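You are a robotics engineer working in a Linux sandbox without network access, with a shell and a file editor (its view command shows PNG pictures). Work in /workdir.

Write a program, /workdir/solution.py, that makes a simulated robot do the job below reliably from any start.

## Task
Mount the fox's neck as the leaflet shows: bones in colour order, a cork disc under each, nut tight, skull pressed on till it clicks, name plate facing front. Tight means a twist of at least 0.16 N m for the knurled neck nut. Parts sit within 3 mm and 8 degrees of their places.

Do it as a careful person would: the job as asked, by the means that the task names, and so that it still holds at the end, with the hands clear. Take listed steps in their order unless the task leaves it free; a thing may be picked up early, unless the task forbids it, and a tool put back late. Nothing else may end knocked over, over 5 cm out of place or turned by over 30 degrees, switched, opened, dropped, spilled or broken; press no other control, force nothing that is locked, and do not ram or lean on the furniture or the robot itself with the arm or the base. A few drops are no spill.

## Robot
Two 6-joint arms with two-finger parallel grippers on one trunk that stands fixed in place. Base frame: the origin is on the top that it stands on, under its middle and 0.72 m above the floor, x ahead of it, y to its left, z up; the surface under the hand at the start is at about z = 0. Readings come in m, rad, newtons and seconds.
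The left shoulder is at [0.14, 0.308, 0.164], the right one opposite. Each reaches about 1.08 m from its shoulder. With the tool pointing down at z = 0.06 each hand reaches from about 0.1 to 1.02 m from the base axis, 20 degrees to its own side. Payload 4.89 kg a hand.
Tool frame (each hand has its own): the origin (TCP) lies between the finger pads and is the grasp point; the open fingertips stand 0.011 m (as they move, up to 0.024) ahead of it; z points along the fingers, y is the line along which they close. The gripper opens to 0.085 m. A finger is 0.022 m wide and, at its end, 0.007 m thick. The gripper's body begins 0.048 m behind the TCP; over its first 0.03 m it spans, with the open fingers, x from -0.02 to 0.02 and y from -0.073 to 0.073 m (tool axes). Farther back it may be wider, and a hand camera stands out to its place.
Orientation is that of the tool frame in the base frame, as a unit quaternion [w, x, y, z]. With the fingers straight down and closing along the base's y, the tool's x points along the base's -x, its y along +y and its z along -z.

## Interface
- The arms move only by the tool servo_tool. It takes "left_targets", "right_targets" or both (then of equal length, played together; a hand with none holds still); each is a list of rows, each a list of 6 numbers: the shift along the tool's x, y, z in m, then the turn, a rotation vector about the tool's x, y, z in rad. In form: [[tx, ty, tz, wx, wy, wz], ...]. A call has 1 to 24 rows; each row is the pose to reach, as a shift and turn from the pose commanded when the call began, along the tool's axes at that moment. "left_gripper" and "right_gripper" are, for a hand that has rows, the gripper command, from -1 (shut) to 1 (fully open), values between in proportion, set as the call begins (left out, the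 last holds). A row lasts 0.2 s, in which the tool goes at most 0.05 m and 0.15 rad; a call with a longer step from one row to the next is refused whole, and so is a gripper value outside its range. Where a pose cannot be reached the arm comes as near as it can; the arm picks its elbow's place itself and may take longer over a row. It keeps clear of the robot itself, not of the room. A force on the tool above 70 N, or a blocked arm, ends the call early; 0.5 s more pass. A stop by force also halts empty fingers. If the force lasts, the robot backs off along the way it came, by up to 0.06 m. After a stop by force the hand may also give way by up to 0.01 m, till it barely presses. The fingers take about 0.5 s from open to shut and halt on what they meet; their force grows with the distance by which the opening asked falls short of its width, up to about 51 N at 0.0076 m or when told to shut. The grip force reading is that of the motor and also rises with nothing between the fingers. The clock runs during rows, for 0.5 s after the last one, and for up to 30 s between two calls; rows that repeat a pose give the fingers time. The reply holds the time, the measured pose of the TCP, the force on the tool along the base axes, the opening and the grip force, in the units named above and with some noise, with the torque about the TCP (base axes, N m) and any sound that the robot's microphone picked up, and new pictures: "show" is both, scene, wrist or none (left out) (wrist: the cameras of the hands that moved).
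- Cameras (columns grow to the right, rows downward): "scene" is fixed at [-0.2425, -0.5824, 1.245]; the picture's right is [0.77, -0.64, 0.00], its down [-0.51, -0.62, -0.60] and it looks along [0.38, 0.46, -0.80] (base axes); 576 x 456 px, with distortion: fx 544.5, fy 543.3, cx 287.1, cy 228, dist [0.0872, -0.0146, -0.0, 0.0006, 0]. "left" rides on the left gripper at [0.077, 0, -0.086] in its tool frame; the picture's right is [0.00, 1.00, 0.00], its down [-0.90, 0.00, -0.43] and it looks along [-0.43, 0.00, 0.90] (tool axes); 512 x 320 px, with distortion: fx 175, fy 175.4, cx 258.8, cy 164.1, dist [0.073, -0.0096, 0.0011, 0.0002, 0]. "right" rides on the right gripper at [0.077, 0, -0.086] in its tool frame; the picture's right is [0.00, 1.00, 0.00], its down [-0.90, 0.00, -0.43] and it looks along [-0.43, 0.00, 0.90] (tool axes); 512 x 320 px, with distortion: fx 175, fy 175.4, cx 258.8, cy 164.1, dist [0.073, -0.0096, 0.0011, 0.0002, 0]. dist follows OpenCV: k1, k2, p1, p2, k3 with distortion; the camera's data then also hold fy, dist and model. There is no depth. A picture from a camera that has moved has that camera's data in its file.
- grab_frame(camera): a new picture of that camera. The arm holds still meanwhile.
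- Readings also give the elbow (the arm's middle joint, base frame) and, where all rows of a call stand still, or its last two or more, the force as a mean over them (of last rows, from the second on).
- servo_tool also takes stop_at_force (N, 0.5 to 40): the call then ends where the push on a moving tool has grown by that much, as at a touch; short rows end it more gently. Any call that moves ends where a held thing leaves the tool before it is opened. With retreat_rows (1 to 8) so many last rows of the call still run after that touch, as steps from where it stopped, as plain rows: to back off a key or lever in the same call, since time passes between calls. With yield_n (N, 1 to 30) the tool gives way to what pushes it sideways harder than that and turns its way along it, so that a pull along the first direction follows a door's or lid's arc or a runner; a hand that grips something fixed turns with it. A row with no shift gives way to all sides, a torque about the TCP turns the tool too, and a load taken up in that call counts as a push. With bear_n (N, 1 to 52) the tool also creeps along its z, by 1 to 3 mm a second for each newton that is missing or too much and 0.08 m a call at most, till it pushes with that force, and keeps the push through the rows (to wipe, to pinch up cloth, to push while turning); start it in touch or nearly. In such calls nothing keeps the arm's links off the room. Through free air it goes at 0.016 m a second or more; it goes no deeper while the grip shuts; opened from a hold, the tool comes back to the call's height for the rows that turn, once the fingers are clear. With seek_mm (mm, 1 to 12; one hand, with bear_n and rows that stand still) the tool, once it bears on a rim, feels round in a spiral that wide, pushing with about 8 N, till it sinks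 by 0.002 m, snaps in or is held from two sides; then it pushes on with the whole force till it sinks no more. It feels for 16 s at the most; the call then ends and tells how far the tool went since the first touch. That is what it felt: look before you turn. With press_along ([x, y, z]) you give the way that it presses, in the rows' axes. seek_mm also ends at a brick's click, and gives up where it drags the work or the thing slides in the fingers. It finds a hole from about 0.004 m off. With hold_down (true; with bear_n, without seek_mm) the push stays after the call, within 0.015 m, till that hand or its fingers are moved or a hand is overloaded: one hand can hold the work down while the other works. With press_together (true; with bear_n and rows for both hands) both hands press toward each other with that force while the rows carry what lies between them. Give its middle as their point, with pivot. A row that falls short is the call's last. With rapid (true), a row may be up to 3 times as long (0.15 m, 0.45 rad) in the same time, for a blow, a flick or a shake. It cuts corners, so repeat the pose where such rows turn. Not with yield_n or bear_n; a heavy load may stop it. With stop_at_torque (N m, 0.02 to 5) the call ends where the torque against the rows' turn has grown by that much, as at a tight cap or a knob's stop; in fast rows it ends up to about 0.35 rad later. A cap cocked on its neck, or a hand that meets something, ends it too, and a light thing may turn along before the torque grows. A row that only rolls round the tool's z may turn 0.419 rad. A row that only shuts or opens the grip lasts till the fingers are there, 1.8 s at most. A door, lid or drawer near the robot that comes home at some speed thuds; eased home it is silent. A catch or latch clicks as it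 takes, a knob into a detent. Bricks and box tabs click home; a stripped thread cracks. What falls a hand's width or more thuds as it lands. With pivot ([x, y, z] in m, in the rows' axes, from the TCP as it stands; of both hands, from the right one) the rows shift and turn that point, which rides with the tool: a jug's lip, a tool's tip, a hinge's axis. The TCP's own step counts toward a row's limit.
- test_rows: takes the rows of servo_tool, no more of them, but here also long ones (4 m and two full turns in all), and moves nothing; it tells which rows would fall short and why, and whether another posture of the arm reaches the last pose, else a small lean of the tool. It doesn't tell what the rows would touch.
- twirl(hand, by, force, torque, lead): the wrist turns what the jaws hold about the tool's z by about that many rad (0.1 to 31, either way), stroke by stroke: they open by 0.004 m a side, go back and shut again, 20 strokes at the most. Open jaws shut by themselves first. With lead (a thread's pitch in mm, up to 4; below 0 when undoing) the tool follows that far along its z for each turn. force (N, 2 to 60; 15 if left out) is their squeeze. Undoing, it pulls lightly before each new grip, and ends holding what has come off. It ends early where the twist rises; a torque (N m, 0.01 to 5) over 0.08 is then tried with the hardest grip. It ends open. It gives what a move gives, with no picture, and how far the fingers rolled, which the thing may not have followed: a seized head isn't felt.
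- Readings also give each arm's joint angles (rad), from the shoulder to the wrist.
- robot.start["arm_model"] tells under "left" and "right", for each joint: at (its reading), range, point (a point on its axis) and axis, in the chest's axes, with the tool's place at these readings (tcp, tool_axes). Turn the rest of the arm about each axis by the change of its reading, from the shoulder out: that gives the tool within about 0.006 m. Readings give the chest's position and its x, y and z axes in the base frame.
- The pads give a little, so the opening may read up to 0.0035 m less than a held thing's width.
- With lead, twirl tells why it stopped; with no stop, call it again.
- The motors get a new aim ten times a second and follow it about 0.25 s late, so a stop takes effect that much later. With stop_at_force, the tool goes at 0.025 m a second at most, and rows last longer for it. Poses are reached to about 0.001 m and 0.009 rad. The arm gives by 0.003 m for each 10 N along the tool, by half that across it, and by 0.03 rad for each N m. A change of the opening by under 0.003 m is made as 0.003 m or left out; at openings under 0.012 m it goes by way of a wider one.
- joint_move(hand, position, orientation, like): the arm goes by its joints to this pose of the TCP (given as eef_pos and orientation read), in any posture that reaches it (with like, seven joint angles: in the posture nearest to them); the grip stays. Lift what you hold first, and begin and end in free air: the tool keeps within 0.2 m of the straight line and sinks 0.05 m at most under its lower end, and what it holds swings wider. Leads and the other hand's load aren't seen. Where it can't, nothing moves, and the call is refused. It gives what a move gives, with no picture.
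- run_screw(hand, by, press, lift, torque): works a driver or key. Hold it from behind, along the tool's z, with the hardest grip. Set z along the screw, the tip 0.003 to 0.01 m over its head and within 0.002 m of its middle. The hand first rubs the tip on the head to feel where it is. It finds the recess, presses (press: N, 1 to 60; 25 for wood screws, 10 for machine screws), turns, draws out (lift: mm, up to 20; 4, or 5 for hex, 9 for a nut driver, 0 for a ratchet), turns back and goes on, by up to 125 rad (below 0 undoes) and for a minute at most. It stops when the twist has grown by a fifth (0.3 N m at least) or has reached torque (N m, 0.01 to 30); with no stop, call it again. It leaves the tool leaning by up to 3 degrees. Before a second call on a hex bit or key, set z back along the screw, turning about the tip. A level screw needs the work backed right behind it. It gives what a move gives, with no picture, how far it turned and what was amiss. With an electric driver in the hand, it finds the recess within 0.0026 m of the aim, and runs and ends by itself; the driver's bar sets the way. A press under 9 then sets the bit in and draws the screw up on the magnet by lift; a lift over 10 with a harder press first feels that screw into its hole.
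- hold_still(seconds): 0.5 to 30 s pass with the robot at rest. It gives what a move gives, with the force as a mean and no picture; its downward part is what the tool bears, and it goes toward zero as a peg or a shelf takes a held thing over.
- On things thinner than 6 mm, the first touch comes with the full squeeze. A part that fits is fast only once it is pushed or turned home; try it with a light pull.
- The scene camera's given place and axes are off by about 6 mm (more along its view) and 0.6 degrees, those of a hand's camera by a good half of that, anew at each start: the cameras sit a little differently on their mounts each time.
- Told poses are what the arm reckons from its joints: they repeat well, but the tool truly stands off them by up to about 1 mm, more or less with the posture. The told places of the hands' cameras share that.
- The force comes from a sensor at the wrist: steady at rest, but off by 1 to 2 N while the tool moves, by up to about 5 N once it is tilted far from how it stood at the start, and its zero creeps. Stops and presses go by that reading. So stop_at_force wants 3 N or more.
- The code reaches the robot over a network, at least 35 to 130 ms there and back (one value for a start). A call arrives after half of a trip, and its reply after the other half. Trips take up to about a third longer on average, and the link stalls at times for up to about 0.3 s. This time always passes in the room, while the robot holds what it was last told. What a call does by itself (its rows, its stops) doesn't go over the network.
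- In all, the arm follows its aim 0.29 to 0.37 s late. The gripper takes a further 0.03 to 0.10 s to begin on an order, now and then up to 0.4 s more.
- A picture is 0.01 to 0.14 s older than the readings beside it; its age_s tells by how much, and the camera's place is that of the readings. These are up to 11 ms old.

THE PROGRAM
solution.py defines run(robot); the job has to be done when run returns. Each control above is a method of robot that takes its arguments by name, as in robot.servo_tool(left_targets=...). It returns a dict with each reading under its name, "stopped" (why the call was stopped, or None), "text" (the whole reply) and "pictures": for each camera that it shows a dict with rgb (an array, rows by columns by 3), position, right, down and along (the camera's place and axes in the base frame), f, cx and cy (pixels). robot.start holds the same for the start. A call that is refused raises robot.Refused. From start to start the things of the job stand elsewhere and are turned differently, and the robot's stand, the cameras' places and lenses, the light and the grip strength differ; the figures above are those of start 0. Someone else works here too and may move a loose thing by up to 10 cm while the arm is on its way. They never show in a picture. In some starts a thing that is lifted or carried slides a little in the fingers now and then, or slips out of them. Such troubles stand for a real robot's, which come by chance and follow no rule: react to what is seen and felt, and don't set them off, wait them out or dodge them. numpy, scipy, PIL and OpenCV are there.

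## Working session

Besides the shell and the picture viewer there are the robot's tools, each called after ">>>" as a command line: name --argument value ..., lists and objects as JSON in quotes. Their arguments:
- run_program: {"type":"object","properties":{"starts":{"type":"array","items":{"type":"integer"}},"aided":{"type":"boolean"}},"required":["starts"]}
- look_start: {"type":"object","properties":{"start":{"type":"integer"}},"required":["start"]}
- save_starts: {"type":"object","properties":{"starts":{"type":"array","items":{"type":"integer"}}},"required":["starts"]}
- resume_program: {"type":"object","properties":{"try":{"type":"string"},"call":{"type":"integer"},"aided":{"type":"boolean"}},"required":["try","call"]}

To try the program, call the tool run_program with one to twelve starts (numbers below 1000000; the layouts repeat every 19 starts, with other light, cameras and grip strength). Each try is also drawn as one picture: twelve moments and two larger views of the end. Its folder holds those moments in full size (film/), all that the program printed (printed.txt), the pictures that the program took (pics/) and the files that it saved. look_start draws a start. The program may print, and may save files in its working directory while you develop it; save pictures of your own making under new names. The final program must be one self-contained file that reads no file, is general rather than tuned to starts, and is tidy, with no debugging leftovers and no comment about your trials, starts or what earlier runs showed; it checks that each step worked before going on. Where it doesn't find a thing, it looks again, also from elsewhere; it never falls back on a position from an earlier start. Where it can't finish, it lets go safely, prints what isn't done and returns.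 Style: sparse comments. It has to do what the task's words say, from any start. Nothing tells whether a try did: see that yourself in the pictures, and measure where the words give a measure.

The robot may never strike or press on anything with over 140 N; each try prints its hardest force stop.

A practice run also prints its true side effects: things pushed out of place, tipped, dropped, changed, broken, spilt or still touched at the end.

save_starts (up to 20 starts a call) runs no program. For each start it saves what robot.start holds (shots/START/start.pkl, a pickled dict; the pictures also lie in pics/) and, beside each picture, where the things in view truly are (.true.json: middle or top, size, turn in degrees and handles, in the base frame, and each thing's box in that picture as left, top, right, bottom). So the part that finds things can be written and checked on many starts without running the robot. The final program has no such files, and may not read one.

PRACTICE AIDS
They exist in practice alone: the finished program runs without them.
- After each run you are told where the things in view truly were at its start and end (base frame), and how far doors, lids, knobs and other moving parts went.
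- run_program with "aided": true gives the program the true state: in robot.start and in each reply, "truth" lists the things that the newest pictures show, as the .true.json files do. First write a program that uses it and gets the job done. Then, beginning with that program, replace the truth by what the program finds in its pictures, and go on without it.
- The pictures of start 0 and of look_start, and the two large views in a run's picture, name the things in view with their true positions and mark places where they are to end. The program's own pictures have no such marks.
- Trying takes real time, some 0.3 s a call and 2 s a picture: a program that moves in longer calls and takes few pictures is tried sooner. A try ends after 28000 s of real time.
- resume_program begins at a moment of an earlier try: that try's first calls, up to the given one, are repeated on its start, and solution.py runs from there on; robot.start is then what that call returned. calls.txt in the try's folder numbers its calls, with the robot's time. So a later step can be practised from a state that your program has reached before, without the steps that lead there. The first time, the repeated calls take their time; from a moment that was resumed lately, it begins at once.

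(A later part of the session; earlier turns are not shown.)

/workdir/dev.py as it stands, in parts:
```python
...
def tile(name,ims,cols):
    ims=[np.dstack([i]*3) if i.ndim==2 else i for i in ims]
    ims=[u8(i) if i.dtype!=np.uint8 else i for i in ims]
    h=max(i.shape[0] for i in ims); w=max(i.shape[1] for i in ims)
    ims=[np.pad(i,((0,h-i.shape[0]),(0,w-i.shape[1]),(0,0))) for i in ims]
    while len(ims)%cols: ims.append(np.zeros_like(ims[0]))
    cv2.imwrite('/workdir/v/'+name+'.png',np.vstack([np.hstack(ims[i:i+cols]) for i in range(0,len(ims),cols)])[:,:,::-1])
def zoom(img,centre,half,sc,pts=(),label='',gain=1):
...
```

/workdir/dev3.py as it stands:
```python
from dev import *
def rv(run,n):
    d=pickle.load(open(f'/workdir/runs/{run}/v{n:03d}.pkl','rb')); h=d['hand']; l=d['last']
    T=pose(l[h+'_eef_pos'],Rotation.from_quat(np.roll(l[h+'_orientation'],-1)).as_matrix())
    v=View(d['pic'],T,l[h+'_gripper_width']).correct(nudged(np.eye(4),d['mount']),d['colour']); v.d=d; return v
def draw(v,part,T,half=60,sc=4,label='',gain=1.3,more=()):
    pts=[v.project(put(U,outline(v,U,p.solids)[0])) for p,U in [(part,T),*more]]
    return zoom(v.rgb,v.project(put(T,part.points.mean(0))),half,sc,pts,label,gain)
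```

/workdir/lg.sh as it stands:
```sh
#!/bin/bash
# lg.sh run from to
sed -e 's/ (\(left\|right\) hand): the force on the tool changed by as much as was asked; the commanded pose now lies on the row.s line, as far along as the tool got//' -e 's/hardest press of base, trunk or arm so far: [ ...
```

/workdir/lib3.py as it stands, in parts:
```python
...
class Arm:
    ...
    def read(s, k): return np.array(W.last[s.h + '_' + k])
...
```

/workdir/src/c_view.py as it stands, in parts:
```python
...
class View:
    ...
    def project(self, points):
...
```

View /workdir/v/a.png

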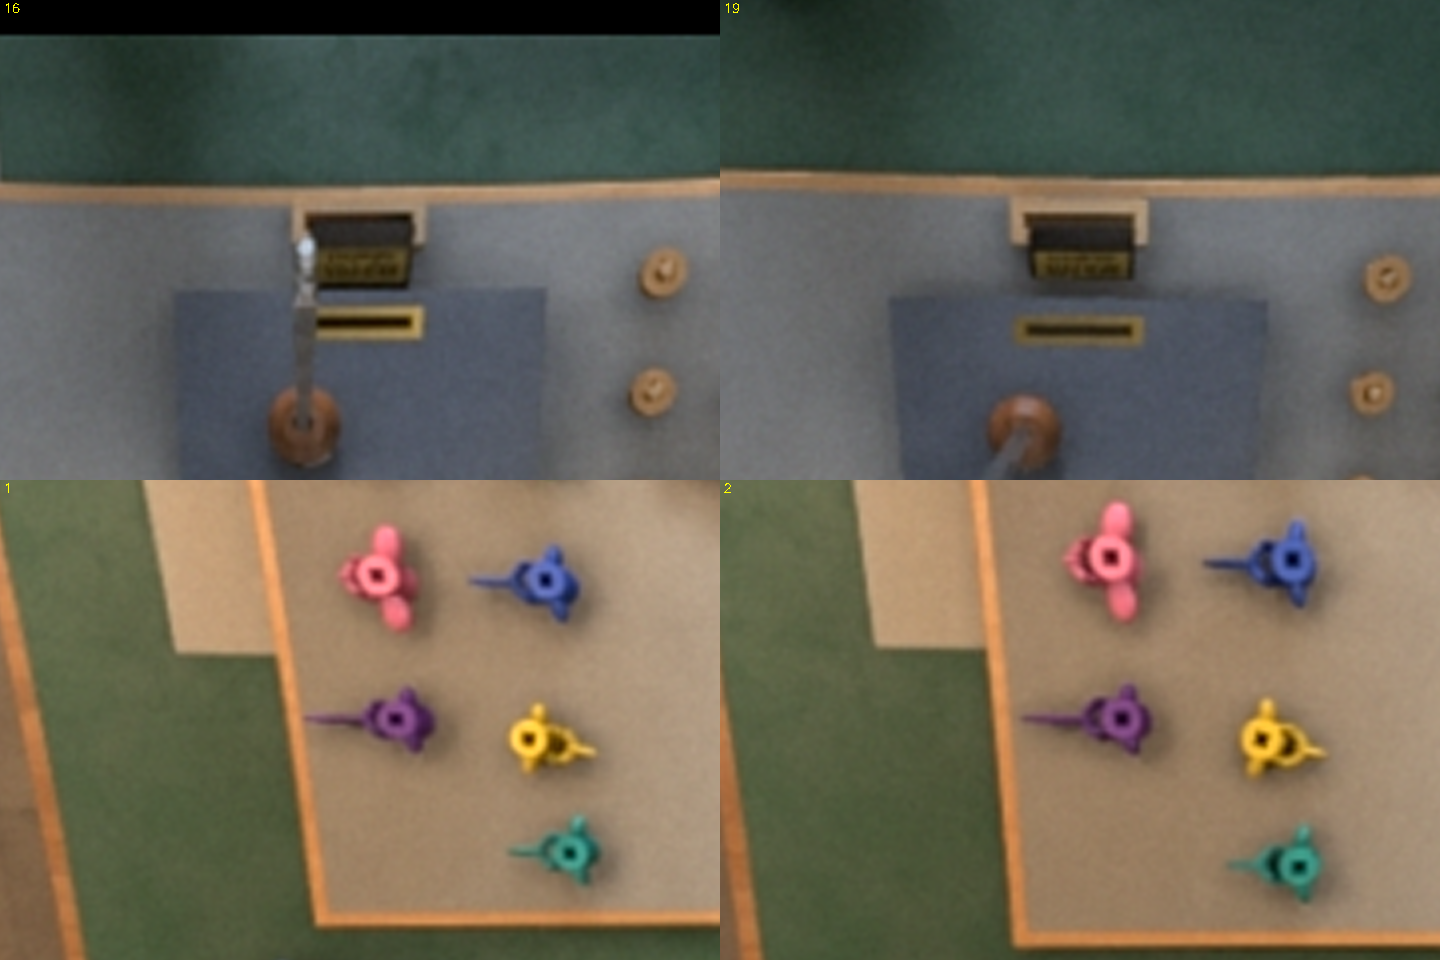

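```bash
cd /workdir && grep -a -n -B7 -A3 "TROUBLE" runs/016_start4/log.txt | cut -c1-230 | head -48; grep -a -n "found\|^take" runs/016_start4/log.txt | cut -c1-150 | head -50
```

```text
263-   view v027
264-take teal bone [ 443.5 -290.7    9. ] [  0.    0.  -90.3] turn 0.00 tilt 0.87
265- 428.7 r 3 T [ 443.5 -279.2   67.6] e [-0.1 -0.3 -0.3] F [0.  0.8 2.5] w 54.0
266- 430.8 r 7 T [ 443.6 -279.3   40.9] e [ 0.  -0.3  0.1] F [0.5 0.6 1.9] w 54.0 4
267- 432.5 r 5 T [ 443.7 -279.3   33.4] e [ 0.1 -0.3  0.5] F [0.4 1.3 2.7] w 54.0 4
268- 434.6 r 3 T [ 443.7 -279.3   33.5] e [ 0.1 -0.3  0.6] F [0.1 1.  2.9] w 44.0
269- 436.5 r 8 P [ 443.2 -290.6   67.5] e [-0.3 -0.1 -0.9] F [0.5 0.7 1.3] w 36.8 stopped in row 8 (right hand): the held thing left the tool; the commanded pose is now the measured one
270:TROUBLE the part slipped out of the fingers
271-STEP 7 teal bone
272- 441.2 r 18 T [ 436.9 -250.2  285.6] e [-0.3 -0.2  0.2] F [ 0.   0.4 -0.4] w 85.2
273-   view v028
--
462-take orange bone [ 215.7 -379.     9. ] [  0.    0.  -90.3] turn 0.00 tilt 0.87
463- 750.0 r 3 T [ 215.1 -366.4   67.8] e [-0.7  0.4 -0.4] F [-0.2  0.4  2.4] w 50.0
464- 752.1 r 7 T [ 215.5 -366.2   40.9] e [-0.   0.4 -0.2] F [0.2 0.4 2.5] w 50.0 4
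465- 753.8 r 5 T [ 215.3 -366.1   32.9] e [-0.2  0.5 -0.3] F [-0.3  0.5  2.3] w 50.0 4
466- 755.3 r 3 T [ 215.2 -366.1   32.9] e [-0.3  0.5 -0.3] F [-0.2  0.3  2.3] w 34.0
467- 756.8 r 3 T [ 215.2 -366.1   32.9] e [-0.3  0.5 -0.3] F [-0.2  0.5  2.3] w 50.0
468- 758.5 r 5 T [ 216.  -320.6   72.2] e [0.1 0.2 0.3] F [1.  0.4 1.9] w 50.0
469:TROUBLE the orange bone did not sit in the fingers as it should
470-STEP 13 orange bone
471- 760.5 r 5 T [ 215.4 -366.    92.8] e [-0.4  0.8 -0.4] F [0.4 0.8 1.8] w 84.8
472-   view v044
--
677-1228.7 l 2 P [293.8  78.7 231.8] e [0.1 0.  4.9] F [-2.4  2.7 17.1] w 42.0
678-1229.8 l 2 P [293.9  78.6 231.6] e [ 0.2 -0.3  7.7] F [-3.5  6.8 22. ] w 42.0
679-1230.9 l 2 P [295.7  79.  229.6] e [1.6 0.2 8.7] F [ 1.8  6.2 24.8] w 42.0
680-1232.6 l 2 P [296.8  78.3 227.5] e [ 2.5 -0.5  9.6] F [ 4.3  4.3 25.6] w 41.6
681-1233.7 l 2 P [297.3  78.6 226.6] e [ 3.  -0.4 11.7] F [ 1.4  7.4 31.7] w 41.6
682-1235.4 l 2 P [294.1  74.9 220.7] e [ 0.3 -3.8  8.8] F [-6.4 -6.4 25.2] w 38.8
683-1236.9 l 2 P [294.9  73.7 212.1] e [ 1.2 -5.   3.2] F [ 0.  -2.6  1.2] w 28.4 stopped in row 2 (left hand): the held thing left the tool; the commanded pose is now the measured one
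684:TROUBLE the part slipped out of the fingers
685-STEP 19 skull
686-1241.5 l 19 T [437.4 250.5 285.7] e [0.2 0.5 0.3] F [ 0.  -1.   1.3] w 85.2
687-   view v063
--
698-1279.8 l 12 T [495.8 360.  307.7] e [ 0.3  0.  -0.4] F [-0.1 -1.3  1.8] w 85.2
699-   view v068
700-1289.6 l 11 T [269.8 490.  299.7] e [-0.2  0.  -0.3] F [ 1.1 -1.1  1.9] w 85.2
701-1293.6 r 16 T [ 301.8 -120.5  323.8] e [-0.5 -0.5  0.2] F [-0.2  0.7  0.7] w 85.2
702-   view v069
703-1296.9 r 12 T [ 495.7 -359.9  308.2] e [0.2 0.1 0.1] F [0.1 0.8 0.1] w 85.2
704-   view v070
705:TROUBLE the skull was not found
706-STEP 19 skull
707-1307.8 r 14 T [ 349.9 -359.7  300. ] e [-0.1  0.3  0. ] F [0.8 1.3 1.6] w 85.2
708-1310.9 l 12 T [437.1 249.1 285.9] e [-0.1 -0.9  0.5] F [-0.3 -0.5  1.3] w 85.2
--
15:found collar [363.4 411.3   9. ] 0 0.85
16:found purple bone [ 372.6 -396.6    9. ] 11 0.83
17:found blue bone [ 291.9 -291.8    9. ] -90 0.81
18:found teal bone [ 444.5 -291.5    9. ] -89 0.78
19:found green bone [ 216.8 -291.8    9. ] -88 0.83
20:found yellow bone [ 356.  -281.9    9. ] 13 0.89
21:found orange bone [ 218.5 -379.4    9. ] -92 0.92
22:found red bone [ 218.4 -192.1    9. ] -93 0.83
23:found pink bone [ 292.7 -379.5    9. ] -92 0.93
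24:found nut [425.5 -17.4   9. ] 0 0.78
44:take collar [365.7 411.7   9. ] [0. 0. 0.] turn -2.54 tilt 0.87
79:take name plate [191.8 109.8  14. ] [ 0.   0.  90.2] turn 0.00 tilt 0.00
103:take cork disc [339.5 334.8  18. ] [0. 0. 0.] turn -2.80 tilt 0.87
134:take purple bone [ 373.9 -396.9    9. ] [ 0.   0.  12.1] turn 0.00 tilt 0.00
151:take purple bone [ 379.6 -401.6    9. ] [  0.    0.  -90.1] turn 0.00 tilt 0.87
180:take cork disc [339.5 274.6  18. ] [0. 0. 0.] turn -3.07 tilt 0.87
208:take blue bone [ 291.3 -290.8    9. ] [  0.    0.  -90.1] turn 0.00 tilt 0.87
236:take cork disc [279.7 394.5  18. ] [0. 0. 0.] turn -2.80 tilt 0.87
264:take teal bone [ 443.5 -290.7    9. ] [  0.    0.  -90.3] turn 0.00 tilt 0.87
276:found teal bone [ 444.5 -288.4    9. ] -88 0.72
279:take teal bone [ 443.5 -289.1    9. ] [  0.    0.  -91.5] turn 0.00 tilt 0.87
307:take cork disc [280.  334.9  18. ] [0. 0. 0.] turn -2.54 tilt 0.87
335:take green bone [ 215.7 -289.9    9. ] [  0.    0.  -90.3] turn 0.00 tilt 0.87
358:take cork disc [279.3 274.8  18. ] [0. 0. 0.] turn -3.07 tilt 0.87
387:take yellow bone [ 354.1 -283.     9. ] [ 0.   0.  13.7] turn 0.00 tilt 0.00
404:take yellow bone [ 360.1 -282.2    9. ] [  0.    0.  -90.4] turn 0.00 tilt 0.87
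433:take cork disc [219.8 394.3  18. ] [0. 0. 0.] turn -2.80 tilt 0.87
462:take orange bone [ 215.7 -379.     9. ] [  0.    0.  -90.3] turn 0.00 tilt 0.87
478:found orange bone [ 234.2 -284.6    9. ] -94 0.91
481:take orange bone [ 232.8 -284.6    9. ] [  0.    0.  -94.1] turn 0.00 tilt 0.87
508:take cork disc [220.2 334.4  18. ] [0. 0. 0.] turn -2.54 tilt 0.87
535:take red bone [ 215.4 -190.5    9. ] [  0.   0. -90.] turn 0.00 tilt 0.87
559:take cork disc [220.1 274.6  18. ] [0. 0. 0.] turn -2.80 tilt 0.87
585:take pink bone [ 291.2 -378.8    9. ] [  0.    0.  -90.1] turn 0.00 tilt 0.87
610:take nut [423.4 -16.6   9. ] [0. 0. 0.] turn -3.14 tilt 0.00
657:take skull [429.  139.4  11.3] [-0.3  0.5 90. ] turn 0.00 tilt 0.00
705:TROUBLE the skull was not found
727:TROUBLE the skull was not found
749:TROUBLE the skull was not found
```

View /workdir/runs/016_start4/film.png

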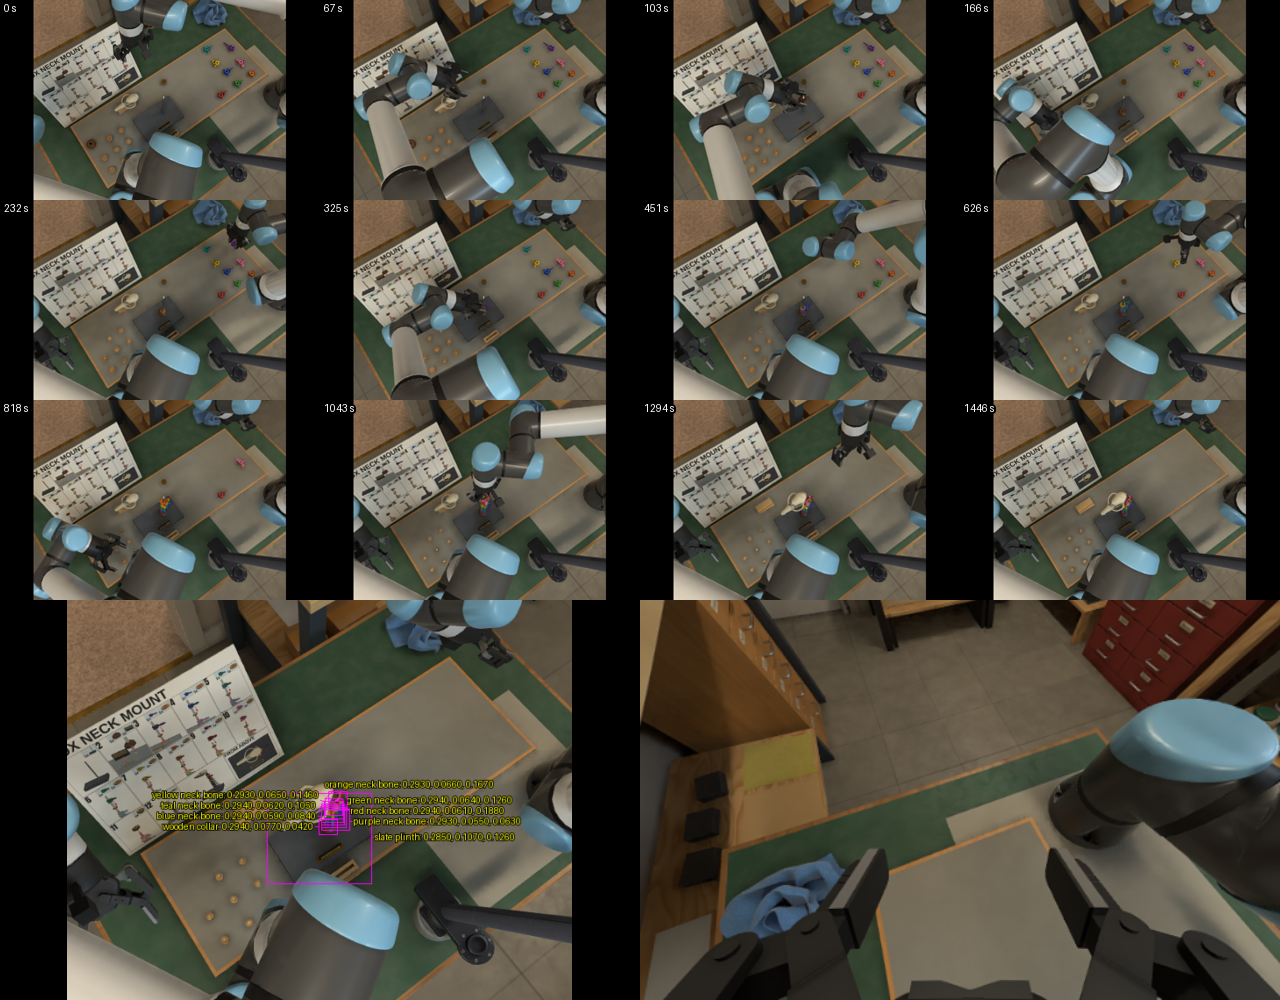

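```bash
cd /workdir && sed -n 600,684p runs/016_start4/log.txt | sed -e 's/ (\(left\|right\) hand): the force on the tool changed by as much as was asked; the commanded pose now lies on the row.s line, as far along as the tool got//' | cut -c1-200 | grep -av "view v\|^twirl\|^settle" | tail -56
```

```text
 974.7 r 3 T [423.8 -16.5  35.8] e [0.2 0.2 0.4] F [-0.9  0.1  0.7] w 26.0
 977.0 r 8 P [423.1 -16.7  69.1] e [-0.1 -0.   0.5] F [-0.3  0.6 -1.1] w 26.0
 980.0 r 11 P [301.1  81.4 271.6] e [ 0.2  1.1 -0.4] F [-0.4 -0.2 -0.6] w 26.0
in hand nut [-1.1  0.1  0. ] [0. 0. 0.] 0.65
 981.6 r 4 P [300.7  81.1 245.9] e [-0.1  0.8 -0.1] F [-0.2  0.   0.6] w 26.0
 982.8 r 2 P [300.9  79.8 245.6] e [ 0.1 -0.2 -0.2] F [-0.4  0.4  0.6] w 26.0
 983.9 r 2 P [300.9  81.  246.4] e [-0.   0.6 -0.2] F [-0.1 -0.2 -0.6] w 26.0
 985.0 r 2 P [300.9  79.7 245.3] e [ 0.1  0.  -0.6] F [-0.1  0.3 -0.4] w 26.0
 989.1 r 18 P [301.5  79.7 224.8] e [0.6 0.  3.9] F [-0.7  0.5  1.1] w 26.0 4 stopped in row 17
 990.6 r 3 T [300.8  79.7 251.5] e [ 0.6  0.  -0.1] F [-0.8  0.6  0.9] w 35.6
 991.7 r 2 T [300.6  79.8 249.5] e [0.4 0.1 0.5] F [-0.9  0.2  1. ] w 35.6
1044.8 r 3 T [301.1  79.7 247.5] e [0. 0. 0.] F [-0.6  0.5 -0.1] w 35.2
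1045.9 r 2 T [299.8  79.5 248.6] e [-0.4 -0.2 -0.4] F [-0.5 -0.3  0.2] w 35.2
1097.2 r 3 T [300.6  79.7 246.3] e [0. 0. 0.] F [-1.1  0.5  0. ] w 34.8
1098.3 r 2 T [300.4  79.8 249.6] e [0.2 0.1 0.6] F [-1.2  0.2 -0.3] w 34.8
1150.0 r 3 T [301.4  79.7 247.8] e [0. 0. 0.] F [-0.6  0.7  0.7] w 35.6
1151.1 r 2 T [299.8  79.5 248.7] e [-0.4 -0.2 -0.3] F [-0.8  1.  -0.1] w 35.6
1164.6 r 3 T [299.8  79.8 248.9] e [0.  0.  0.1] F [-0.3  0.5  0.3] w 24.8
torque [-100.  -30.  -10.]
1166.2 r 20 T [299.8  79.8 248.9] e [0.  0.  0.1] F [-0.5  0.8  0. ] w 24.8 0.18 stopped in row 5 (right hand): the torque grew by the amount asked; the commanded pose is now the measured one
torque [-110.  -60.   10.] turned 0.004
1167.5 r 3 T [299.8  79.8 248.9] e [0. 0. 0.] F [-0.3  0.7 -0.2] w 24.8
torque [-100.  -30.  -10.] turned 0.004
1169.0 r 3 T [299.8  79.8 248.9] e [0. 0. 0.] F [-0.4  0.7 -0.3] w 35.6
1170.7 r 5 T [300.5  79.1 308.9] e [ 0.4 -0.4  0. ] F [-0.5  0.5 -0.4] w 35.6
1175.1 r 18 T [ 349.9 -359.7  300.1] e [-0.1  0.3  0.1] F [0.2 1.7 1.5] w 35.6
1179.0 l 14 T [375.5 142.9 138.2] e [ 0.2 -0.1  0.6] F [-0.4 -0.7  4.1] w 85.2
STEP 19 skull
1183.4 l 17 T [405.5 149.  128.4] e [ 0.6 -0.   0.7] F [-0.4 -0.7  1.7] w 85.2
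1185.7 l 8 T [432.5 142.2 112.5] e [ 0.6 -0.   0.5] F [-0.1 -0.6  1.3] w 85.2
1187.6 l 5 T [482.5 142.8 122.8] e [0.4 0.4 0.6] F [-0.6 -1.   0.7] w 85.2
second look 0.75
take skull [429.  139.4  11.3] [-0.3  0.5 90. ] turn 0.00 tilt 0.00
1189.4 l 4 T [429.2 140.8  86.5] e [0.1 0.1 0.2] F [ 0.1 -0.5  0.9] w 68.4
1191.5 l 7 T [429.3 140.4  59.2] e [ 0.2 -0.4 -0.2] F [-0.1 -0.3  1.3] w 68.4 4
1193.4 l 6 T [429.1 140.5  51.5] e [-0.  -0.3  0.2] F [-0.4 -0.7  1.3] w 68.4 4
1195.1 l 3 T [429.  140.4  51.8] e [-0.1 -0.4  0.5] F [-0.4 -1.   2. ] w 42.0
1197.4 l 8 P [429.  139.5  71. ] e [ 0.1 -0.3  0.2] F [-0.2 -0.6  0.1] w 42.0
1200.2 l 10 P [299.7  80.2 276.7] e [ 0.3  0.6 -0.3] F [ 0.2 -0.4  0.2] w 42.0
in hand skull [0.5 0.  0.2] [-0.3 -0.9 -0.1] 0.50
1201.9 l 4 P [299.2  79.9 248.1] e [-0.4  0.2  0. ] F [-0.5 -0.2  0.4] w 42.0
1203.0 l 2 P [299.9  79.4 247.8] e [ 0.1 -0.1 -0.4] F [-0.5 -0.5  0.6] w 42.0
1204.1 l 2 P [299.5  79.9 248.5] e [-0.3  0.3 -0.4] F [-0.6 -0.6  0.3] w 42.0
1205.2 l 2 P [300.2  79.1 248.5] e [ 0.3 -0.2  0.4] F [-0.3 -0.8  0.3] w 42.0
1207.2 l 15 P [300.1  79.  241.1] e [ 0.2 -0.3 13. ] F [-0.2 -0.7  0.2] w 42.0 4 stopped in row 7
1225.2 l 3 P [293.5  79.  231.9] e [-6.4 -0.7 -9.2] F [-2.1  4.7 10.5] w 42.0 8 3.0 the left tool went since the first touch: [-0.0063, -0.001, -0.0013]
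1226.5 l 15 P [293.6  79.  232.9] e [ 0.1  0.  21. ] F [-0.2  0.5  4.1] w 42.0 4 stopped in row 3
1227.6 l 2 P [293.8  78.7 232. ] e [ 0.3 -0.3  2.1] F [-1.   1.3  8.9] w 42.0
1228.7 l 2 P [293.8  78.7 231.8] e [0.1 0.  4.9] F [-2.4  2.7 17.1] w 42.0
1229.8 l 2 P [293.9  78.6 231.6] e [ 0.2 -0.3  7.7] F [-3.5  6.8 22. ] w 42.0
1230.9 l 2 P [295.7  79.  229.6] e [1.6 0.2 8.7] F [ 1.8  6.2 24.8] w 42.0
1232.6 l 2 P [296.8  78.3 227.5] e [ 2.5 -0.5  9.6] F [ 4.3  4.3 25.6] w 41.6
1233.7 l 2 P [297.3  78.6 226.6] e [ 3.  -0.4 11.7] F [ 1.4  7.4 31.7] w 41.6
1235.4 l 2 P [294.1  74.9 220.7] e [ 0.3 -3.8  8.8] F [-6.4 -6.4 25.2] w 38.8
1236.9 l 2 P [294.9  73.7 212.1] e [ 1.2 -5.   3.2] F [ 0.  -2.6  1.2] w 28.4 stopped in row 2 (left hand): the held thing left the tool; the commanded pose is now the measured one
TROUBLE the part slipped out of the fingers
```

```bash
cd /workdir && for s in 5 6 7 8 10 11 13 14 15; do echo "== $s"; ./lg.sh 016_start$s 19 99 170 | grep -a -A40 "in hand" | grep -av "^settle\|view v" | grep -a " P \|in hand" | tail -9; done | head -100
```

```text
== 5
in hand skull [ 0.  -0.1  1.4] [-0.2  1.3  0.2] 0.48
1075.6 l 5 P [300.1  79.5 247.9] e [-0.1 -0.2 -0.1] F [ 1.  -0.6 -0.3] w 42.0
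1076.7 l 2 P [300.2  79.6 247.7] e [-0.3 -0.3 -0.3] F [ 1.4 -0.8 -0.6] w 42.0
1079.8 l 15 P [300.6  79.8 233.8] e [ 0.1 -0.1  5.8] F [ 0.7 -0.9  1.1] w 42.0 4 stopped in row 12
1080.9 l 2 P [300.8  79.7 233.5] e [ 0.3 -0.2  2.7] F [ 0.1 -0.1  7.7] w 42.0
1082.0 l 2 P [301.   79.8 233.4] e [ 0.5 -0.2  5.6] F [-0.5  0.9 12.8] w 42.0
1083.2 l 2 P [301.4  80.2 232.7] e [0.9 0.1 7.9] F [-1.6  3.6 19.6] w 42.0
1084.3 l 2 P [301.   80.9 232.1] e [ 0.3  0.7 10.3] F [-1.8  5.4 25.7] w 42.0 heard: snap
== 6
1099.8 l 15 P [299.2  80.  233.6] e [ 0.8 -0.5  5.9] F [0.  1.  0.4] w 42.1 4 stopped in row 13
1101.0 l 2 P [299.4  79.9 233.5] e [ 0.9 -0.6  2.9] F [-0.7  1.4  7.4] w 42.1
1102.2 l 2 P [299.3  79.6 233.4] e [ 0.7 -0.9  5.8] F [ 0.6  2.3 12. ] w 42.1
1103.4 l 2 P [299.9  80.1 232.9] e [ 1.1 -0.5  8.3] F [ 0.1  3.6 19.4] w 42.1
1104.5 l 2 P [299.9  80.5 232.6] e [ 1.2 -0.2 11. ] F [-1.   5.5 27. ] w 42.1
1105.7 l 2 P [301.3  81.6 229.8] e [ 2.4  0.8 11.2] F [ 1.   7.2 26.5] w 42.1
1106.9 l 2 P [301.7  81.7 227.9] e [ 2.6  0.8 12.3] F [ 2.2  7.9 28.9] w 41.6
1108.1 l 2 P [298.8  79.  221.1] e [ 0.2 -1.7  8.5] F [-4.5 -4.  19.4] w 39.7
1109.3 l 2 P [298.7  78.5 219.6] e [ 0.1 -2.2 10. ] F [-5.  -3.7 24.4] w 39.2
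== 7
in hand skull [-0.2  0.2  0.7] [-0.4 -0.4  0.1] 0.43
1069.4 l 4 P [299.8  79.5 248.2] e [ 0.1 -0.1  0.1] F [ 0.8 -0.1 -0.1] w 42.0
1072.7 l 15 P [300.1  79.5 233.3] e [ 0.4 -0.1  5.2] F [ 1.1 -0.6  1.3] w 42.0 4 stopped in row 14
1073.9 l 2 P [300.4  79.4 233.1] e [ 0.6 -0.1  2.8] F [0.  0.6 7.3] w 42.0
1075.1 l 2 P [300.4  79.6 233. ] e [0.4 0.1 5.7] F [ 1.   0.5 12.1] w 42.0
1076.2 l 2 P [300.7  79.7 232.8] e [0.7 0.1 8.5] F [-1.4  2.6 20.3] w 42.0
1077.4 l 2 P [300.8  80.4 232.3] e [ 0.8  0.8 11. ] F [-0.6  3.3 26.2] w 42.0
1078.6 l 2 P [301.7  80.6 230. ] e [ 1.4  0.8 11.7] F [-0.4  6.2 28.6] w 42.0 heard: snap
== 8
1100.3 l 15 P [298.9  82.2 231.7] e [ 0.1  0.  20. ] F [-0.2 -0.9  0.9] w 40.9 4 stopped in row 3
1101.5 l 2 P [299.   82.2 231.6] e [ 0.1 -0.1  2.9] F [-1.  -0.2  7.3] w 40.9
1102.7 l 2 P [299.3  82.3 230.2] e [0.4 0.  4.5] F [-1.7  0.6 11.7] w 40.9
1103.9 l 2 P [299.3  82.3 230. ] e [0.3 0.1 7.3] F [-3.2  1.9 17.4] w 40.9
1105.1 l 2 P [299.1  82.2 229.8] e [ 0.1  0.  10.1] F [-4.9  2.3 25. ] w 40.9
1106.3 l 2 P [298.2  81.3 227.6] e [-0.6 -1.  10.9] F [-7.  -0.8 27.6] w 40.3
1107.5 l 2 P [298.3  80.9 225.6] e [-0.7 -1.4 11.9] F [-7.1 -0.5 29. ] w 40.3
1109.4 l 2 P [298.7  78.9 219.8] e [-0.3 -3.   9.1] F [-6.4 -8.3 22.3] w 39.2
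1110.6 l 2 P [298.7  78.7 216.5] e [-0.3 -3.4  8.8] F [-5.3 -9.8 21.8] w 38.9
== 10
in hand skull [0.3 0.6 0.5] [ 0.   0.8 -0.5] 0.62
1045.7 l 4 P [300.   80.1 248. ] e [-0.1  0.8 -0. ] F [-0.4 -0.1 -0.5] w 42.1
1046.8 l 2 P [299.9  79.1 248. ] e [0.2 0.3 0. ] F [-0.4 -0.2 -0.5] w 42.1
1049.8 l 15 P [299.9  79.1 234.1] e [0.2 0.3 6.1] F [-0.1  0.7  1. ] w 42.1 4 stopped in row 12
1050.9 l 2 P [300.1  79.  233.9] e [0.3 0.1 2.8] F [-2.2  4.3  8. ] w 42.1
1052.0 l 2 P [300.1  79.1 233.6] e [0.3 0.2 5.5] F [-2.3  5.1 13.2] w 42.1
1053.0 l 2 P [300.2  79.4 233.6] e [0.2 0.4 8.5] F [-1.4  6.8 20.1] w 42.1
1054.1 l 2 P [301.5  79.7 232. ] e [1.3 0.7 9.9] F [ 1.2  8.2 25.1] w 42.1
1055.8 l 2 P [301.7  79.3 229.6] e [ 1.3  0.3 10.5] F [ 0.2  7.9 24.6] w 41.6 heard: snap
== 11
in hand skull [-0.1  0.4  0.1] [-0.1 -1.1 -0.4] 0.47
1093.1 l 4 P [300.2  79.8 247.9] e [ 0.   0.1 -0.2] F [ 0.7 -0.1 -0.4] w 42.1
1096.4 l 15 P [300.5  79.4 233.2] e [ 0.3 -0.3  5.2] F [0.7 0.  1.1] w 42.1 4 stopped in row 14
1097.6 l 2 P [300.6  79.4 233.1] e [ 0.5 -0.2  2.9] F [-0.1  1.   7.8] w 42.1
1098.8 l 2 P [300.7  79.5 233. ] e [ 0.6 -0.1  5.8] F [-1.4  1.4 15.2] w 42.1
1099.9 l 2 P [300.7  79.7 232.8] e [ 0.6 -0.   8.6] F [-2.5  2.8 20.1] w 42.1
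1101.1 l 2 P [300.8  80.2 232. ] e [ 0.6  0.5 10.8] F [ 0.   6.  26.1] w 42.1
1102.3 l 2 P [301.9  80.4 229.5] e [ 1.4  0.6 11.3] F [ 1.5  5.  27.1] w 42.1 heard: snap
== 13
1117.8 l 2 P [300.2  80.  248.5] e [ 0.5  0.2 -0.3] F [ 0.8 -1.1 -0.7] w 42.1
1119.0 l 2 P [299.1  79.4 248.5] e [-0.3 -0.1 -0.3] F [ 0.7 -1.2 -0.9] w 42.1
1121.3 l 15 P [299.6  80.  240.4] e [ 0.2  0.4 11.6] F [ 1.8 -0.2 -0.5] w 42.1 4 stopped in row 9
1124.3 l 3 P [299.7  79.6 232.8] e [ 0.3  0.5 -7.6] F [0.  0.7 1.3] w 42.1 8 3.0 the left tool went since the first touch: [0.0, 0.0004, -0.0076] stopped in row 3 (left h
1125.6 l 15 P [300.   79.6 232.8] e [ 0.2  0.  20. ] F [0.9 0.3 0.6] w 42.1 4 stopped in row 3
1126.8 l 2 P [300.1  79.6 232.7] e [0.3 0.  2.9] F [0.  0.8 7.1] w 42.1
1127.9 l 2 P [300.3  79.7 232.5] e [0.5 0.1 5.7] F [-1.1  2.3 14.6] w 42.1
1129.1 l 2 P [300.6  80.3 231.8] e [0.8 0.6 8. ] F [-2.1  3.7 19. ] w 42.1
1130.3 l 2 P [300.2  81.1 231. ] e [ 0.4  1.4 10.2] F [-4.6  5.1 25.6] w 42.1 heard: snap
== 14
in hand skull [0.2 0.2 0. ] [-0.3 -0.6 -0.3] 0.43
1105.4 l 4 P [299.9  80.  247.9] e [-0.2  0.4 -0.2] F [ 0.3  0.  -0.6] w 42.0
1106.5 l 2 P [299.8  80.  247.9] e [-0.3  0.5 -0.1] F [ 0.4  0.1 -0.7] w 42.0
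1107.6 l 2 P [300.1  78.4 247.7] e [ 0.1 -0.3 -0.3] F [-0.3  0.4 -0.9] w 42.0
1108.7 l 2 P [299.7  80.  248.6] e [-0.4  0.1  0.6] F [ 0.2 -0.2 -0.9] w 42.0
1111.8 l 15 P [300.1  79.5 233.4] e [-0.  -0.4  5.4] F [-0.3  0.3  0.8] w 42.0 4 stopped in row 13
1112.9 l 2 P [300.5  79.4 233.2] e [ 0.2 -0.5  2.8] F [-0.6  0.5  7.1] w 42.0
1114.0 l 2 P [300.4  79.4 233. ] e [-0.  -0.5  5.6] F [ 0.   0.9 11.5] w 42.0
1115.2 l 2 P [300.5  80.3 231.8] e [0.2 0.2 7.4] F [ 0.3  3.9 18.2] w 42.0 heard: snap
== 15
1111.8 l 2 P [300.1  78.7 248.1] e [-0.  -1.  -0.3] F [-0.3 -0.2 -1.3] w 42.1 head pan, tilt: [0.019, 1.096]
1113.0 l 2 P [300.   79.6 248. ] e [ 0.2 -0.2 -0.5] F [-0.5  0.2 -1.4] w 42.1 head pan, tilt: [0.019, 1.096]
1115.2 l 15 P [299.8  79.5 240.9] e [ 0.  -0.3 12.4] F [-0.3 -0.3 -1.7] w 42.1 4 head pan, tilt: [0.019, 1.096] stopped in row 8
1122.1 l 3 P [300.6  80.4 233.1] e [ 0.7  1.  -7.9] F [-1.  -0.3  1.8] w 42.1 8 3.0 the left tool went since the first touch: [0.0006, 0.0016, 0.0002] head pan, tilt: [0.
1123.3 l 15 P [300.7  80.3 233.2] e [ 0.1 -0.1 20.1] F [-0.7  0.   0.8] w 42.1 4 head pan, tilt: [0.019, 1.096] stopped in row 3
1124.5 l 2 P [300.9  80.1 232.8] e [ 0.2 -0.3  2.6] F [-1.1  0.   6. ] w 42.1 head pan, tilt: [0.019, 1.096]
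1125.6 l 2 P [301.2  79.9 232.7] e [ 0.5 -0.5  5.5] F [-2.4  0.7 12.6] w 42.1 head pan, tilt: [0.019, 1.096]
1126.8 l 2 P [301.2  79.9 232.5] e [ 0.5 -0.3  8.3] F [-3.2  0.  19.6] w 42.1 head pan, tilt: [0.019, 1.096]
1127.9 l 2 P [300.6  80.1 231.5] e [-0.1 -0.4 10.3] F [-5.9  2.3 25.7] w 42.1 head pan, tilt: [0.019, 1.096] heard: snap
```

```bash
cd /workdir && cat > st.py <<'E'
import re,sys,glob,numpy as np
np.set_printoptions(precision=1,suppress=True)
for run in sys.argv[1:]:
    steps=re.split(r'\nSTEP ',open(f'runs/{run}/log.txt').read())[1:]
    out=[]
    for s in steps:
        name=s.split('\n')[0]; k=name.split()[0]
        probes=re.findall(r' P \[([^\]]*)\] e \[[^\]]*\] F \[([^\]]*)\] w [\d.]+ 3\.5( .*stopped)?',s)
        stalls=len(re.findall(r' P .* w [\d.]+ (4\.5|6\.0|7\.5|9\.0|10\.5|12\.0) .*stopped',s))
        seeks=len(re.findall('first touch',s))
        ih=re.findall(r'in hand .* ([\d.]+)\n',s)
        out.append(f"{k}:"+(f"p{len(probes)}" if len(probes)>1 else '')+(f"s{stalls}" if stalls>1 else '')+('K'*seeks)+(f"({ih[0]})" if ih and float(ih[0])<0.4 else '')+('!' if 'TROUBLE' in s else ''))
    print(run,' '.join(o for o in out if not o.endswith(':')))
E
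python3 st.py 016_start{3,4,5,6,7,8,9,10,11,13,14,15} 015_start{1,2}
```

```text
016_start3 3:! 3:! 3:! 3:!
016_start4 3:p2 7:! 11:p2 13:! 19:K! 19:! 19:! 19:!
016_start5 
016_start6 
016_start7 18:K
016_start8 18:K 19:K
016_start9 1:! 1:! 1:! 1:!
016_start10 0:s2 5:s2 18:K
016_start11 
016_start13 11:p2 19:K
016_start14 0:s2 2:s2 18:!
016_start15 6:(0.36) 11:p2 18:K 19:K
015_start1 1:K 12:s2 14:s2
015_start2 1:K 4:(0.35) 6:(0.33) 8:(0.22)! 8:(0.14)! 8:(0.08)! 9:p6s2 14:s2 16:! 16:!
```

```bash
cd /workdir && for s in 7 8 10 15; do ./lg.sh 016_start$s 18 19 200 | grep -a -A12 "in hand" | grep -av "view v" | grep -a " P \|in hand" | tail -5;  done; ./lg.sh 016_start8 19 99 200 | grep -a -A12 "in hand" | grep -a " P \|in hand" | head -7; echo; ./lg.sh 016_start13 11 12 170 | grep -a -A16 "in hand" | grep -a " P \|in hand";  echo; ./lg.sh 016_start15 11 12 170 | grep -a -A16 "in hand" | grep -a " P \|in hand"; ./lg.sh 015_start2 9 10 170 | grep -a "3\.5\|in hand"
```

```text
in hand nut [0.4 0.1 0. ] [0. 0. 0.] 0.61
 849.0 r 4 P [300.7  80.1 246.3] e [0.1 0.1 0.2] F [ 0.   1.  -0.5] w 25.9
 850.8 r 18 P [300.6  80.  242.1] e [-0.  -0.  20.9] F [0.5 0.7 0.8] w 25.9 4 stopped in row 6
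 856.2 r 3 P [298.9  80.5 225.1] e [ -1.6   0.6 -17. ] F [0.9 1.2 0.6] w 25.9 8 2.0 the right tool went since the first touch: [-0.0017, 0.0005, -0.0169] stopped in row 3 (right hand): it sank and bea
 857.4 r 18 P [298.9  80.5 225.1] e [ 0.  0. 25.] F [0.5 1.1 0.7] w 25.9 4 stopped in row 3
 864.1 r 2 P [300.2  79.6 245.1] e [-0.   0.2 -0.2] F [ 0.5 -0.1 -1.2] w 25.5
 865.3 r 2 P [300.5  78.9 246.3] e [ 0.  -0.1 -0.2] F [ 0.6  0.7 -0.9] w 25.5
 867.3 r 18 P [300.6  78.7 241.6] e [ 0.1 -0.3 20.1] F [-0.1  0.7  0.2] w 25.5 4 stopped in row 7
 872.4 r 3 P [298.8  79.4 224.8] e [ -1.5   0.6 -16.8] F [0.2 0.5 0.2] w 25.5 8 2.0 the right tool went since the first touch: [-0.0016, 0.0009, -0.017] stopped in row 3 (right hand): it sank and bear
 873.6 r 18 P [298.8  79.4 224.8] e [ 0.  0. 25.] F [-0.3  0.4  0.5] w 25.5 4 stopped in row 3
 835.6 r 2 P [300.1  78.8 245.5] e [ 0.1 -0.3  0.3] F [-1.2  0.2  0.5] w 26.0
 836.7 r 2 P [299.7  79.9 245.2] e [-0.   0.3 -0.4] F [-1.   0.1  0. ] w 26.0
 838.4 r 18 P [299.8  79.5 241.6] e [ 0.1 -0.1 21. ] F [-1.2 -1.6  0.9] w 26.0 4 stopped in row 6
 841.9 r 3 P [299.4  79.3 224.9] e [ -0.3  -0.2 -16.7] F [-1.2 -0.6  1.7] w 26.0 8 2.0 the right tool went since the first touch: [-0.0004, -0.0001, -0.0165] stopped in row 3 (right hand): it sank and
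 843.1 r 18 P [299.4  79.3 224.9] e [ 0.  0. 25.] F [-0.8 -0.2  1.4] w 26.0 4 stopped in row 3
 884.6 r 2 P [301.   79.5 245.4] e [0.5 0.4 0.3] F [-1.4 -0.7  0.5] w 25.2 head pan, tilt: [0.019, 1.096]
 885.7 r 2 P [300.3  78.9 245.2] e [-0.   0.1  0.1] F [-1.  -0.9  0.1] w 25.2 head pan, tilt: [0.019, 1.096]
 887.7 r 18 P [300.9  79.4 237.8] e [ 0.6  0.6 17.7] F [-0.2 -0.2  0. ] w 25.2 4 head pan, tilt: [0.019, 1.096] stopped in row 7
 894.7 r 3 P [301.1  79.7 224.9] e [  0.8   1.1 -12.9] F [-1.1 -1.8  0.6] w 24.8 8 2.0 the right tool went since the first touch: [0.0001, 0.0002, -0.0002] head pan, tilt: [0.019, 1.096] stopped in ro
 895.9 r 18 P [301.1  79.7 224.8] e [ 0.   0.  24.9] F [-0.8 -0.8  1.3] w 24.8 4 head pan, tilt: [0.019, 1.096] stopped in row 3
in hand skull [-0.2 -0.1 -0.5] [ 0.1 -1.3 -0. ] 0.51
1085.5 l 4 P [299.9  79.  247.4] e [ 0.  -0.4 -0.7] F [ 0.3 -0.2 -0.4] w 42.0
1086.8 l 2 P [299.8  78.9 247.4] e [-0.1 -0.7 -0.8] F [ 0.4 -0.1 -0.5] w 42.0
1088.0 l 2 P [299.4  80.4 248.3] e [-0.   0.1 -0.2] F [-0.4 -0.1 -0.9] w 42.0
1089.2 l 2 P [299.5  79.2 248.9] e [-0.2 -0.3 -0. ] F [ 0.1 -0.4 -0.7] w 42.0
1091.6 l 15 P [299.4  79.1 240.8] e [-0.3 -0.4 11.9] F [ 0.3 -0.3  0.3] w 42.0 4 stopped in row 9
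1099.0 l 3 P [298.8  82.2 231.7] e [-0.7  2.4 -9.1] F [-0.3 -0.6  2.4] w 40.9 8 3.0 the left tool went since the first touch: [-0.0002, 0.0028, -0.0088] stopped in row 3 (left hand): it sank and bears

in hand yellow bone [ 0.2 -0.1 -0.2] [-0.  -1.1 -0.4] 0.85
 611.4 r 5 P [300.7  78.6 246.1] e [ 0.3 -0.7  0.1] F [0.2 0.6 2.6] w 42.1
 612.6 r 2 P [300.2  79.5 246.1] e [-0.1 -0.2  0.1] F [0.1 0.4 2.4] w 42.1
 615.8 r 12 P [300.2  79.6 234. ] e [-0.1 -0.1 -0. ] F [-1.   0.7  2.4] w 42.1 3.5
 619.4 r 17 P [299.9  79.1 210. ] e [-0.5 -0.6  6. ] F [-1.3 -0.3  1.4] w 42.1 4.5 stopped in row 15
 620.6 r 2 P [299.8  79.1 210.2] e [-0.2 -0.5  0.2] F [-1.1  0.   1.7] w 42.1
 624.8 r 17 P [300.   79.1 180.4] e [-0.  -0.5  0.4] F [ 0.4 -3.2  4.4] w 42.1 6.0
 625.9 r 2 P [300.   79.2 180.3] e [-0.1  0.2  0.3] F [-0.6 -0.1  2.8] w 42.1
 628.5 r 9 P [299.7  78.8 144.2] e [-0.4 -0.2 -0.1] F [-0.5  0.   2.7] w 42.1 6.0
 630.3 r 5 P [300.   79.1 138.5] e [-0.1  0.1 -0.1] F [-1.   0.3  2. ] w 42.1 6.0

in hand yellow bone [-0.3 -0.1  0.4] [ 0.   0.9 -0.6] 0.86
 605.3 r 5 P [300.5  79.6 246.1] e [-0.1  0.2  0.1] F [-0.3  0.   0. ] w 42.1 head pan, tilt: [0.019, 1.096]
 606.5 r 2 P [300.4  79.5 246.1] e [-0.1  0.5 -0.1] F [-0.7 -0.1  0. ] w 42.1 head pan, tilt: [0.019, 1.096]
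 607.6 r 2 P [300.8  78.3 246.1] e [ 0.1 -0.4  0.1] F [-0.5 -0.2  0. ] w 42.1 head pan, tilt: [0.019, 1.096]
 608.8 r 2 P [300.6  79.4 246. ] e [ 0.  -0.2  0.5] F [-0.6 -0.2 -0.4] w 42.1 head pan, tilt: [0.019, 1.096]
 612.0 r 12 P [300.9  79.6 233.2] e [ 0.3 -0.  -0.3] F [-0.1 -0.1  0.3] w 42.1 3.5 head pan, tilt: [0.019, 1.096]
 616.1 r 17 P [300.8  79.6 203.6] e [ 0.2 -0.   0.1] F [-0.5  1.1  0.5] w 42.1 4.5 head pan, tilt: [0.019, 1.096]
 617.3 r 2 P [300.8  79.6 203.6] e [ 0.2 -0.3  0.1] F [-0.6  1.2  0.2] w 42.1 head pan, tilt: [0.019, 1.096]
 618.3 r 13 P [300.8  79.6 203.6] e [ 0.2 -0.3 59.2] F [-0.6 -0.4 -0.7] w 42.1 4.5 head pan, tilt: [0.019, 1.096] stopped in row 2
 621.7 r 13 P [300.7  79.8 144.1] e [ 0.1 -0.1 -0.5] F [-0.6  0.  -0.3] w 42.1 6.0 head pan, tilt: [0.019, 1.096]
 623.4 r 5 P [300.6  79.6 139.6] e [-0.  -0.2  0.6] F [-0.6 -0.5  3. ] w 42.1 6.0 head pan, tilt: [0.019, 1.096]
in hand green bone [ 0.4 -0.  -0.4] [ 0.1 -0.3 -0.1] 0.78
settle [-0.7  0.1  0.3  3.9 -1.2  3.5]
 589.6 r 12 P [300.4  79.7 241.7] e [0.4 0.  7.9] F [-0.6 -1.   0. ] w 44.2 3.5 stopped in row 6
 593.0 r 12 P [301.2  79.3 241.4] e [-0.4 -0.3  7.2] F [-0.5 -0.5 -0.7] w 44.2 3.5 stopped in row 7
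 596.4 r 12 P [301.   79.9 241.9] e [ 0.1 -0.9  7.8] F [-1.  -0.5  0.3] w 44.2 3.5 stopped in row 7
 603.3 r 12 P [299.9  81.6 242.6] e [0.5 0.2 8.8] F [-0.8 -0.3  0.1] w 44.2 3.5 stopped in row 7
 610.0 r 12 P [298.   79.  242.4] e [0.  0.3 8.1] F [-0.2 -0.8  0.7] w 44.2 3.5 stopped in row 6
 618.0 r 12 P [299.4  78.3 234.5] e [ 0.3 -0.  -0.4] F [ 0.  -0.5 -0.7] w 44.2 3.5
```

```bash
cd /workdir && cat > t.py <<'E'
from dev3 import *
ims=[]
for s in (5,6,8,14):
    run=f'016_start{s}'; n=len(glob.glob(f'runs/{run}/v*.pkl'))
    for k in (n-4,n):
        v=rv(run,k); c=v.project(np.array([0.3,0.09,0.235])); ims.append(zoom(v.rgb,c,(60,48),3,label=f'{s} {k}',gain=1.3))
tile('a',ims,4)
E
python3 t.py
```

```text
(no output)
```

View /workdir/v/a.png

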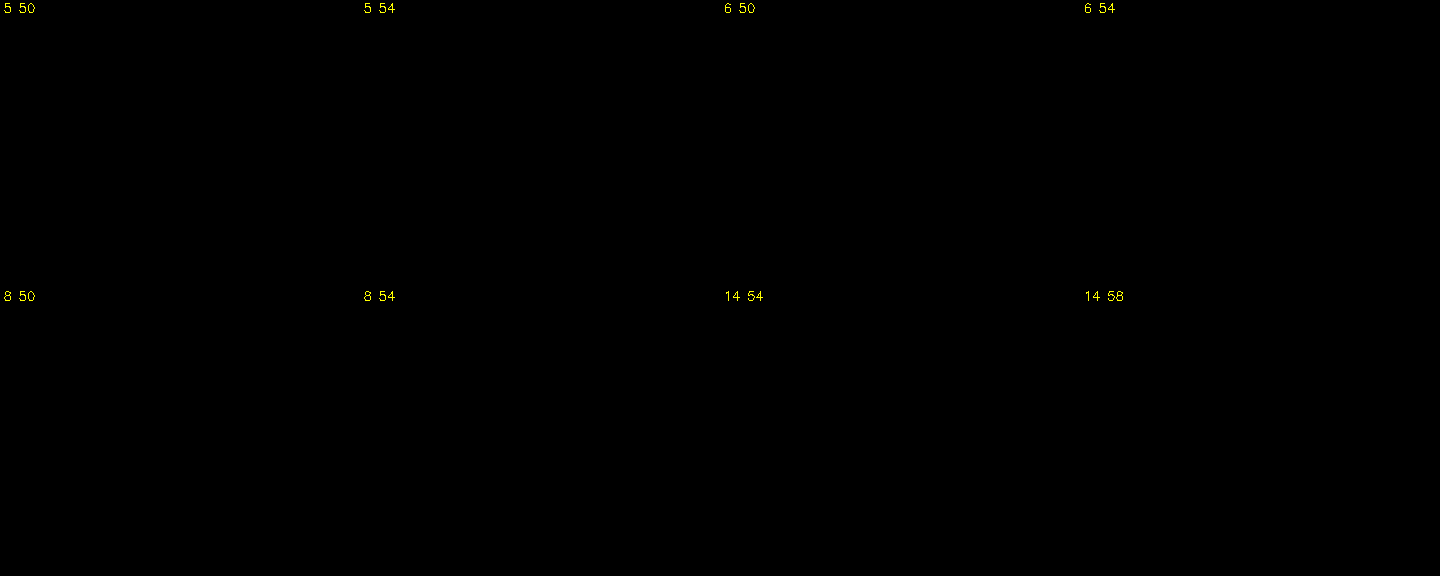

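```bash
cd /workdir && cat > t.py <<'E'
from dev3 import *
ims=[]
for s in (5,6):
    run=f'016_start{s}'; n=len(glob.glob(f'runs/{run}/v*.pkl'))
    for k in (n-4,n):
        v=rv(run,k); ims.append(v.rgb*1.3)
tile('a',ims,2)
E
python3 t.py
```

```text
(no output)
```

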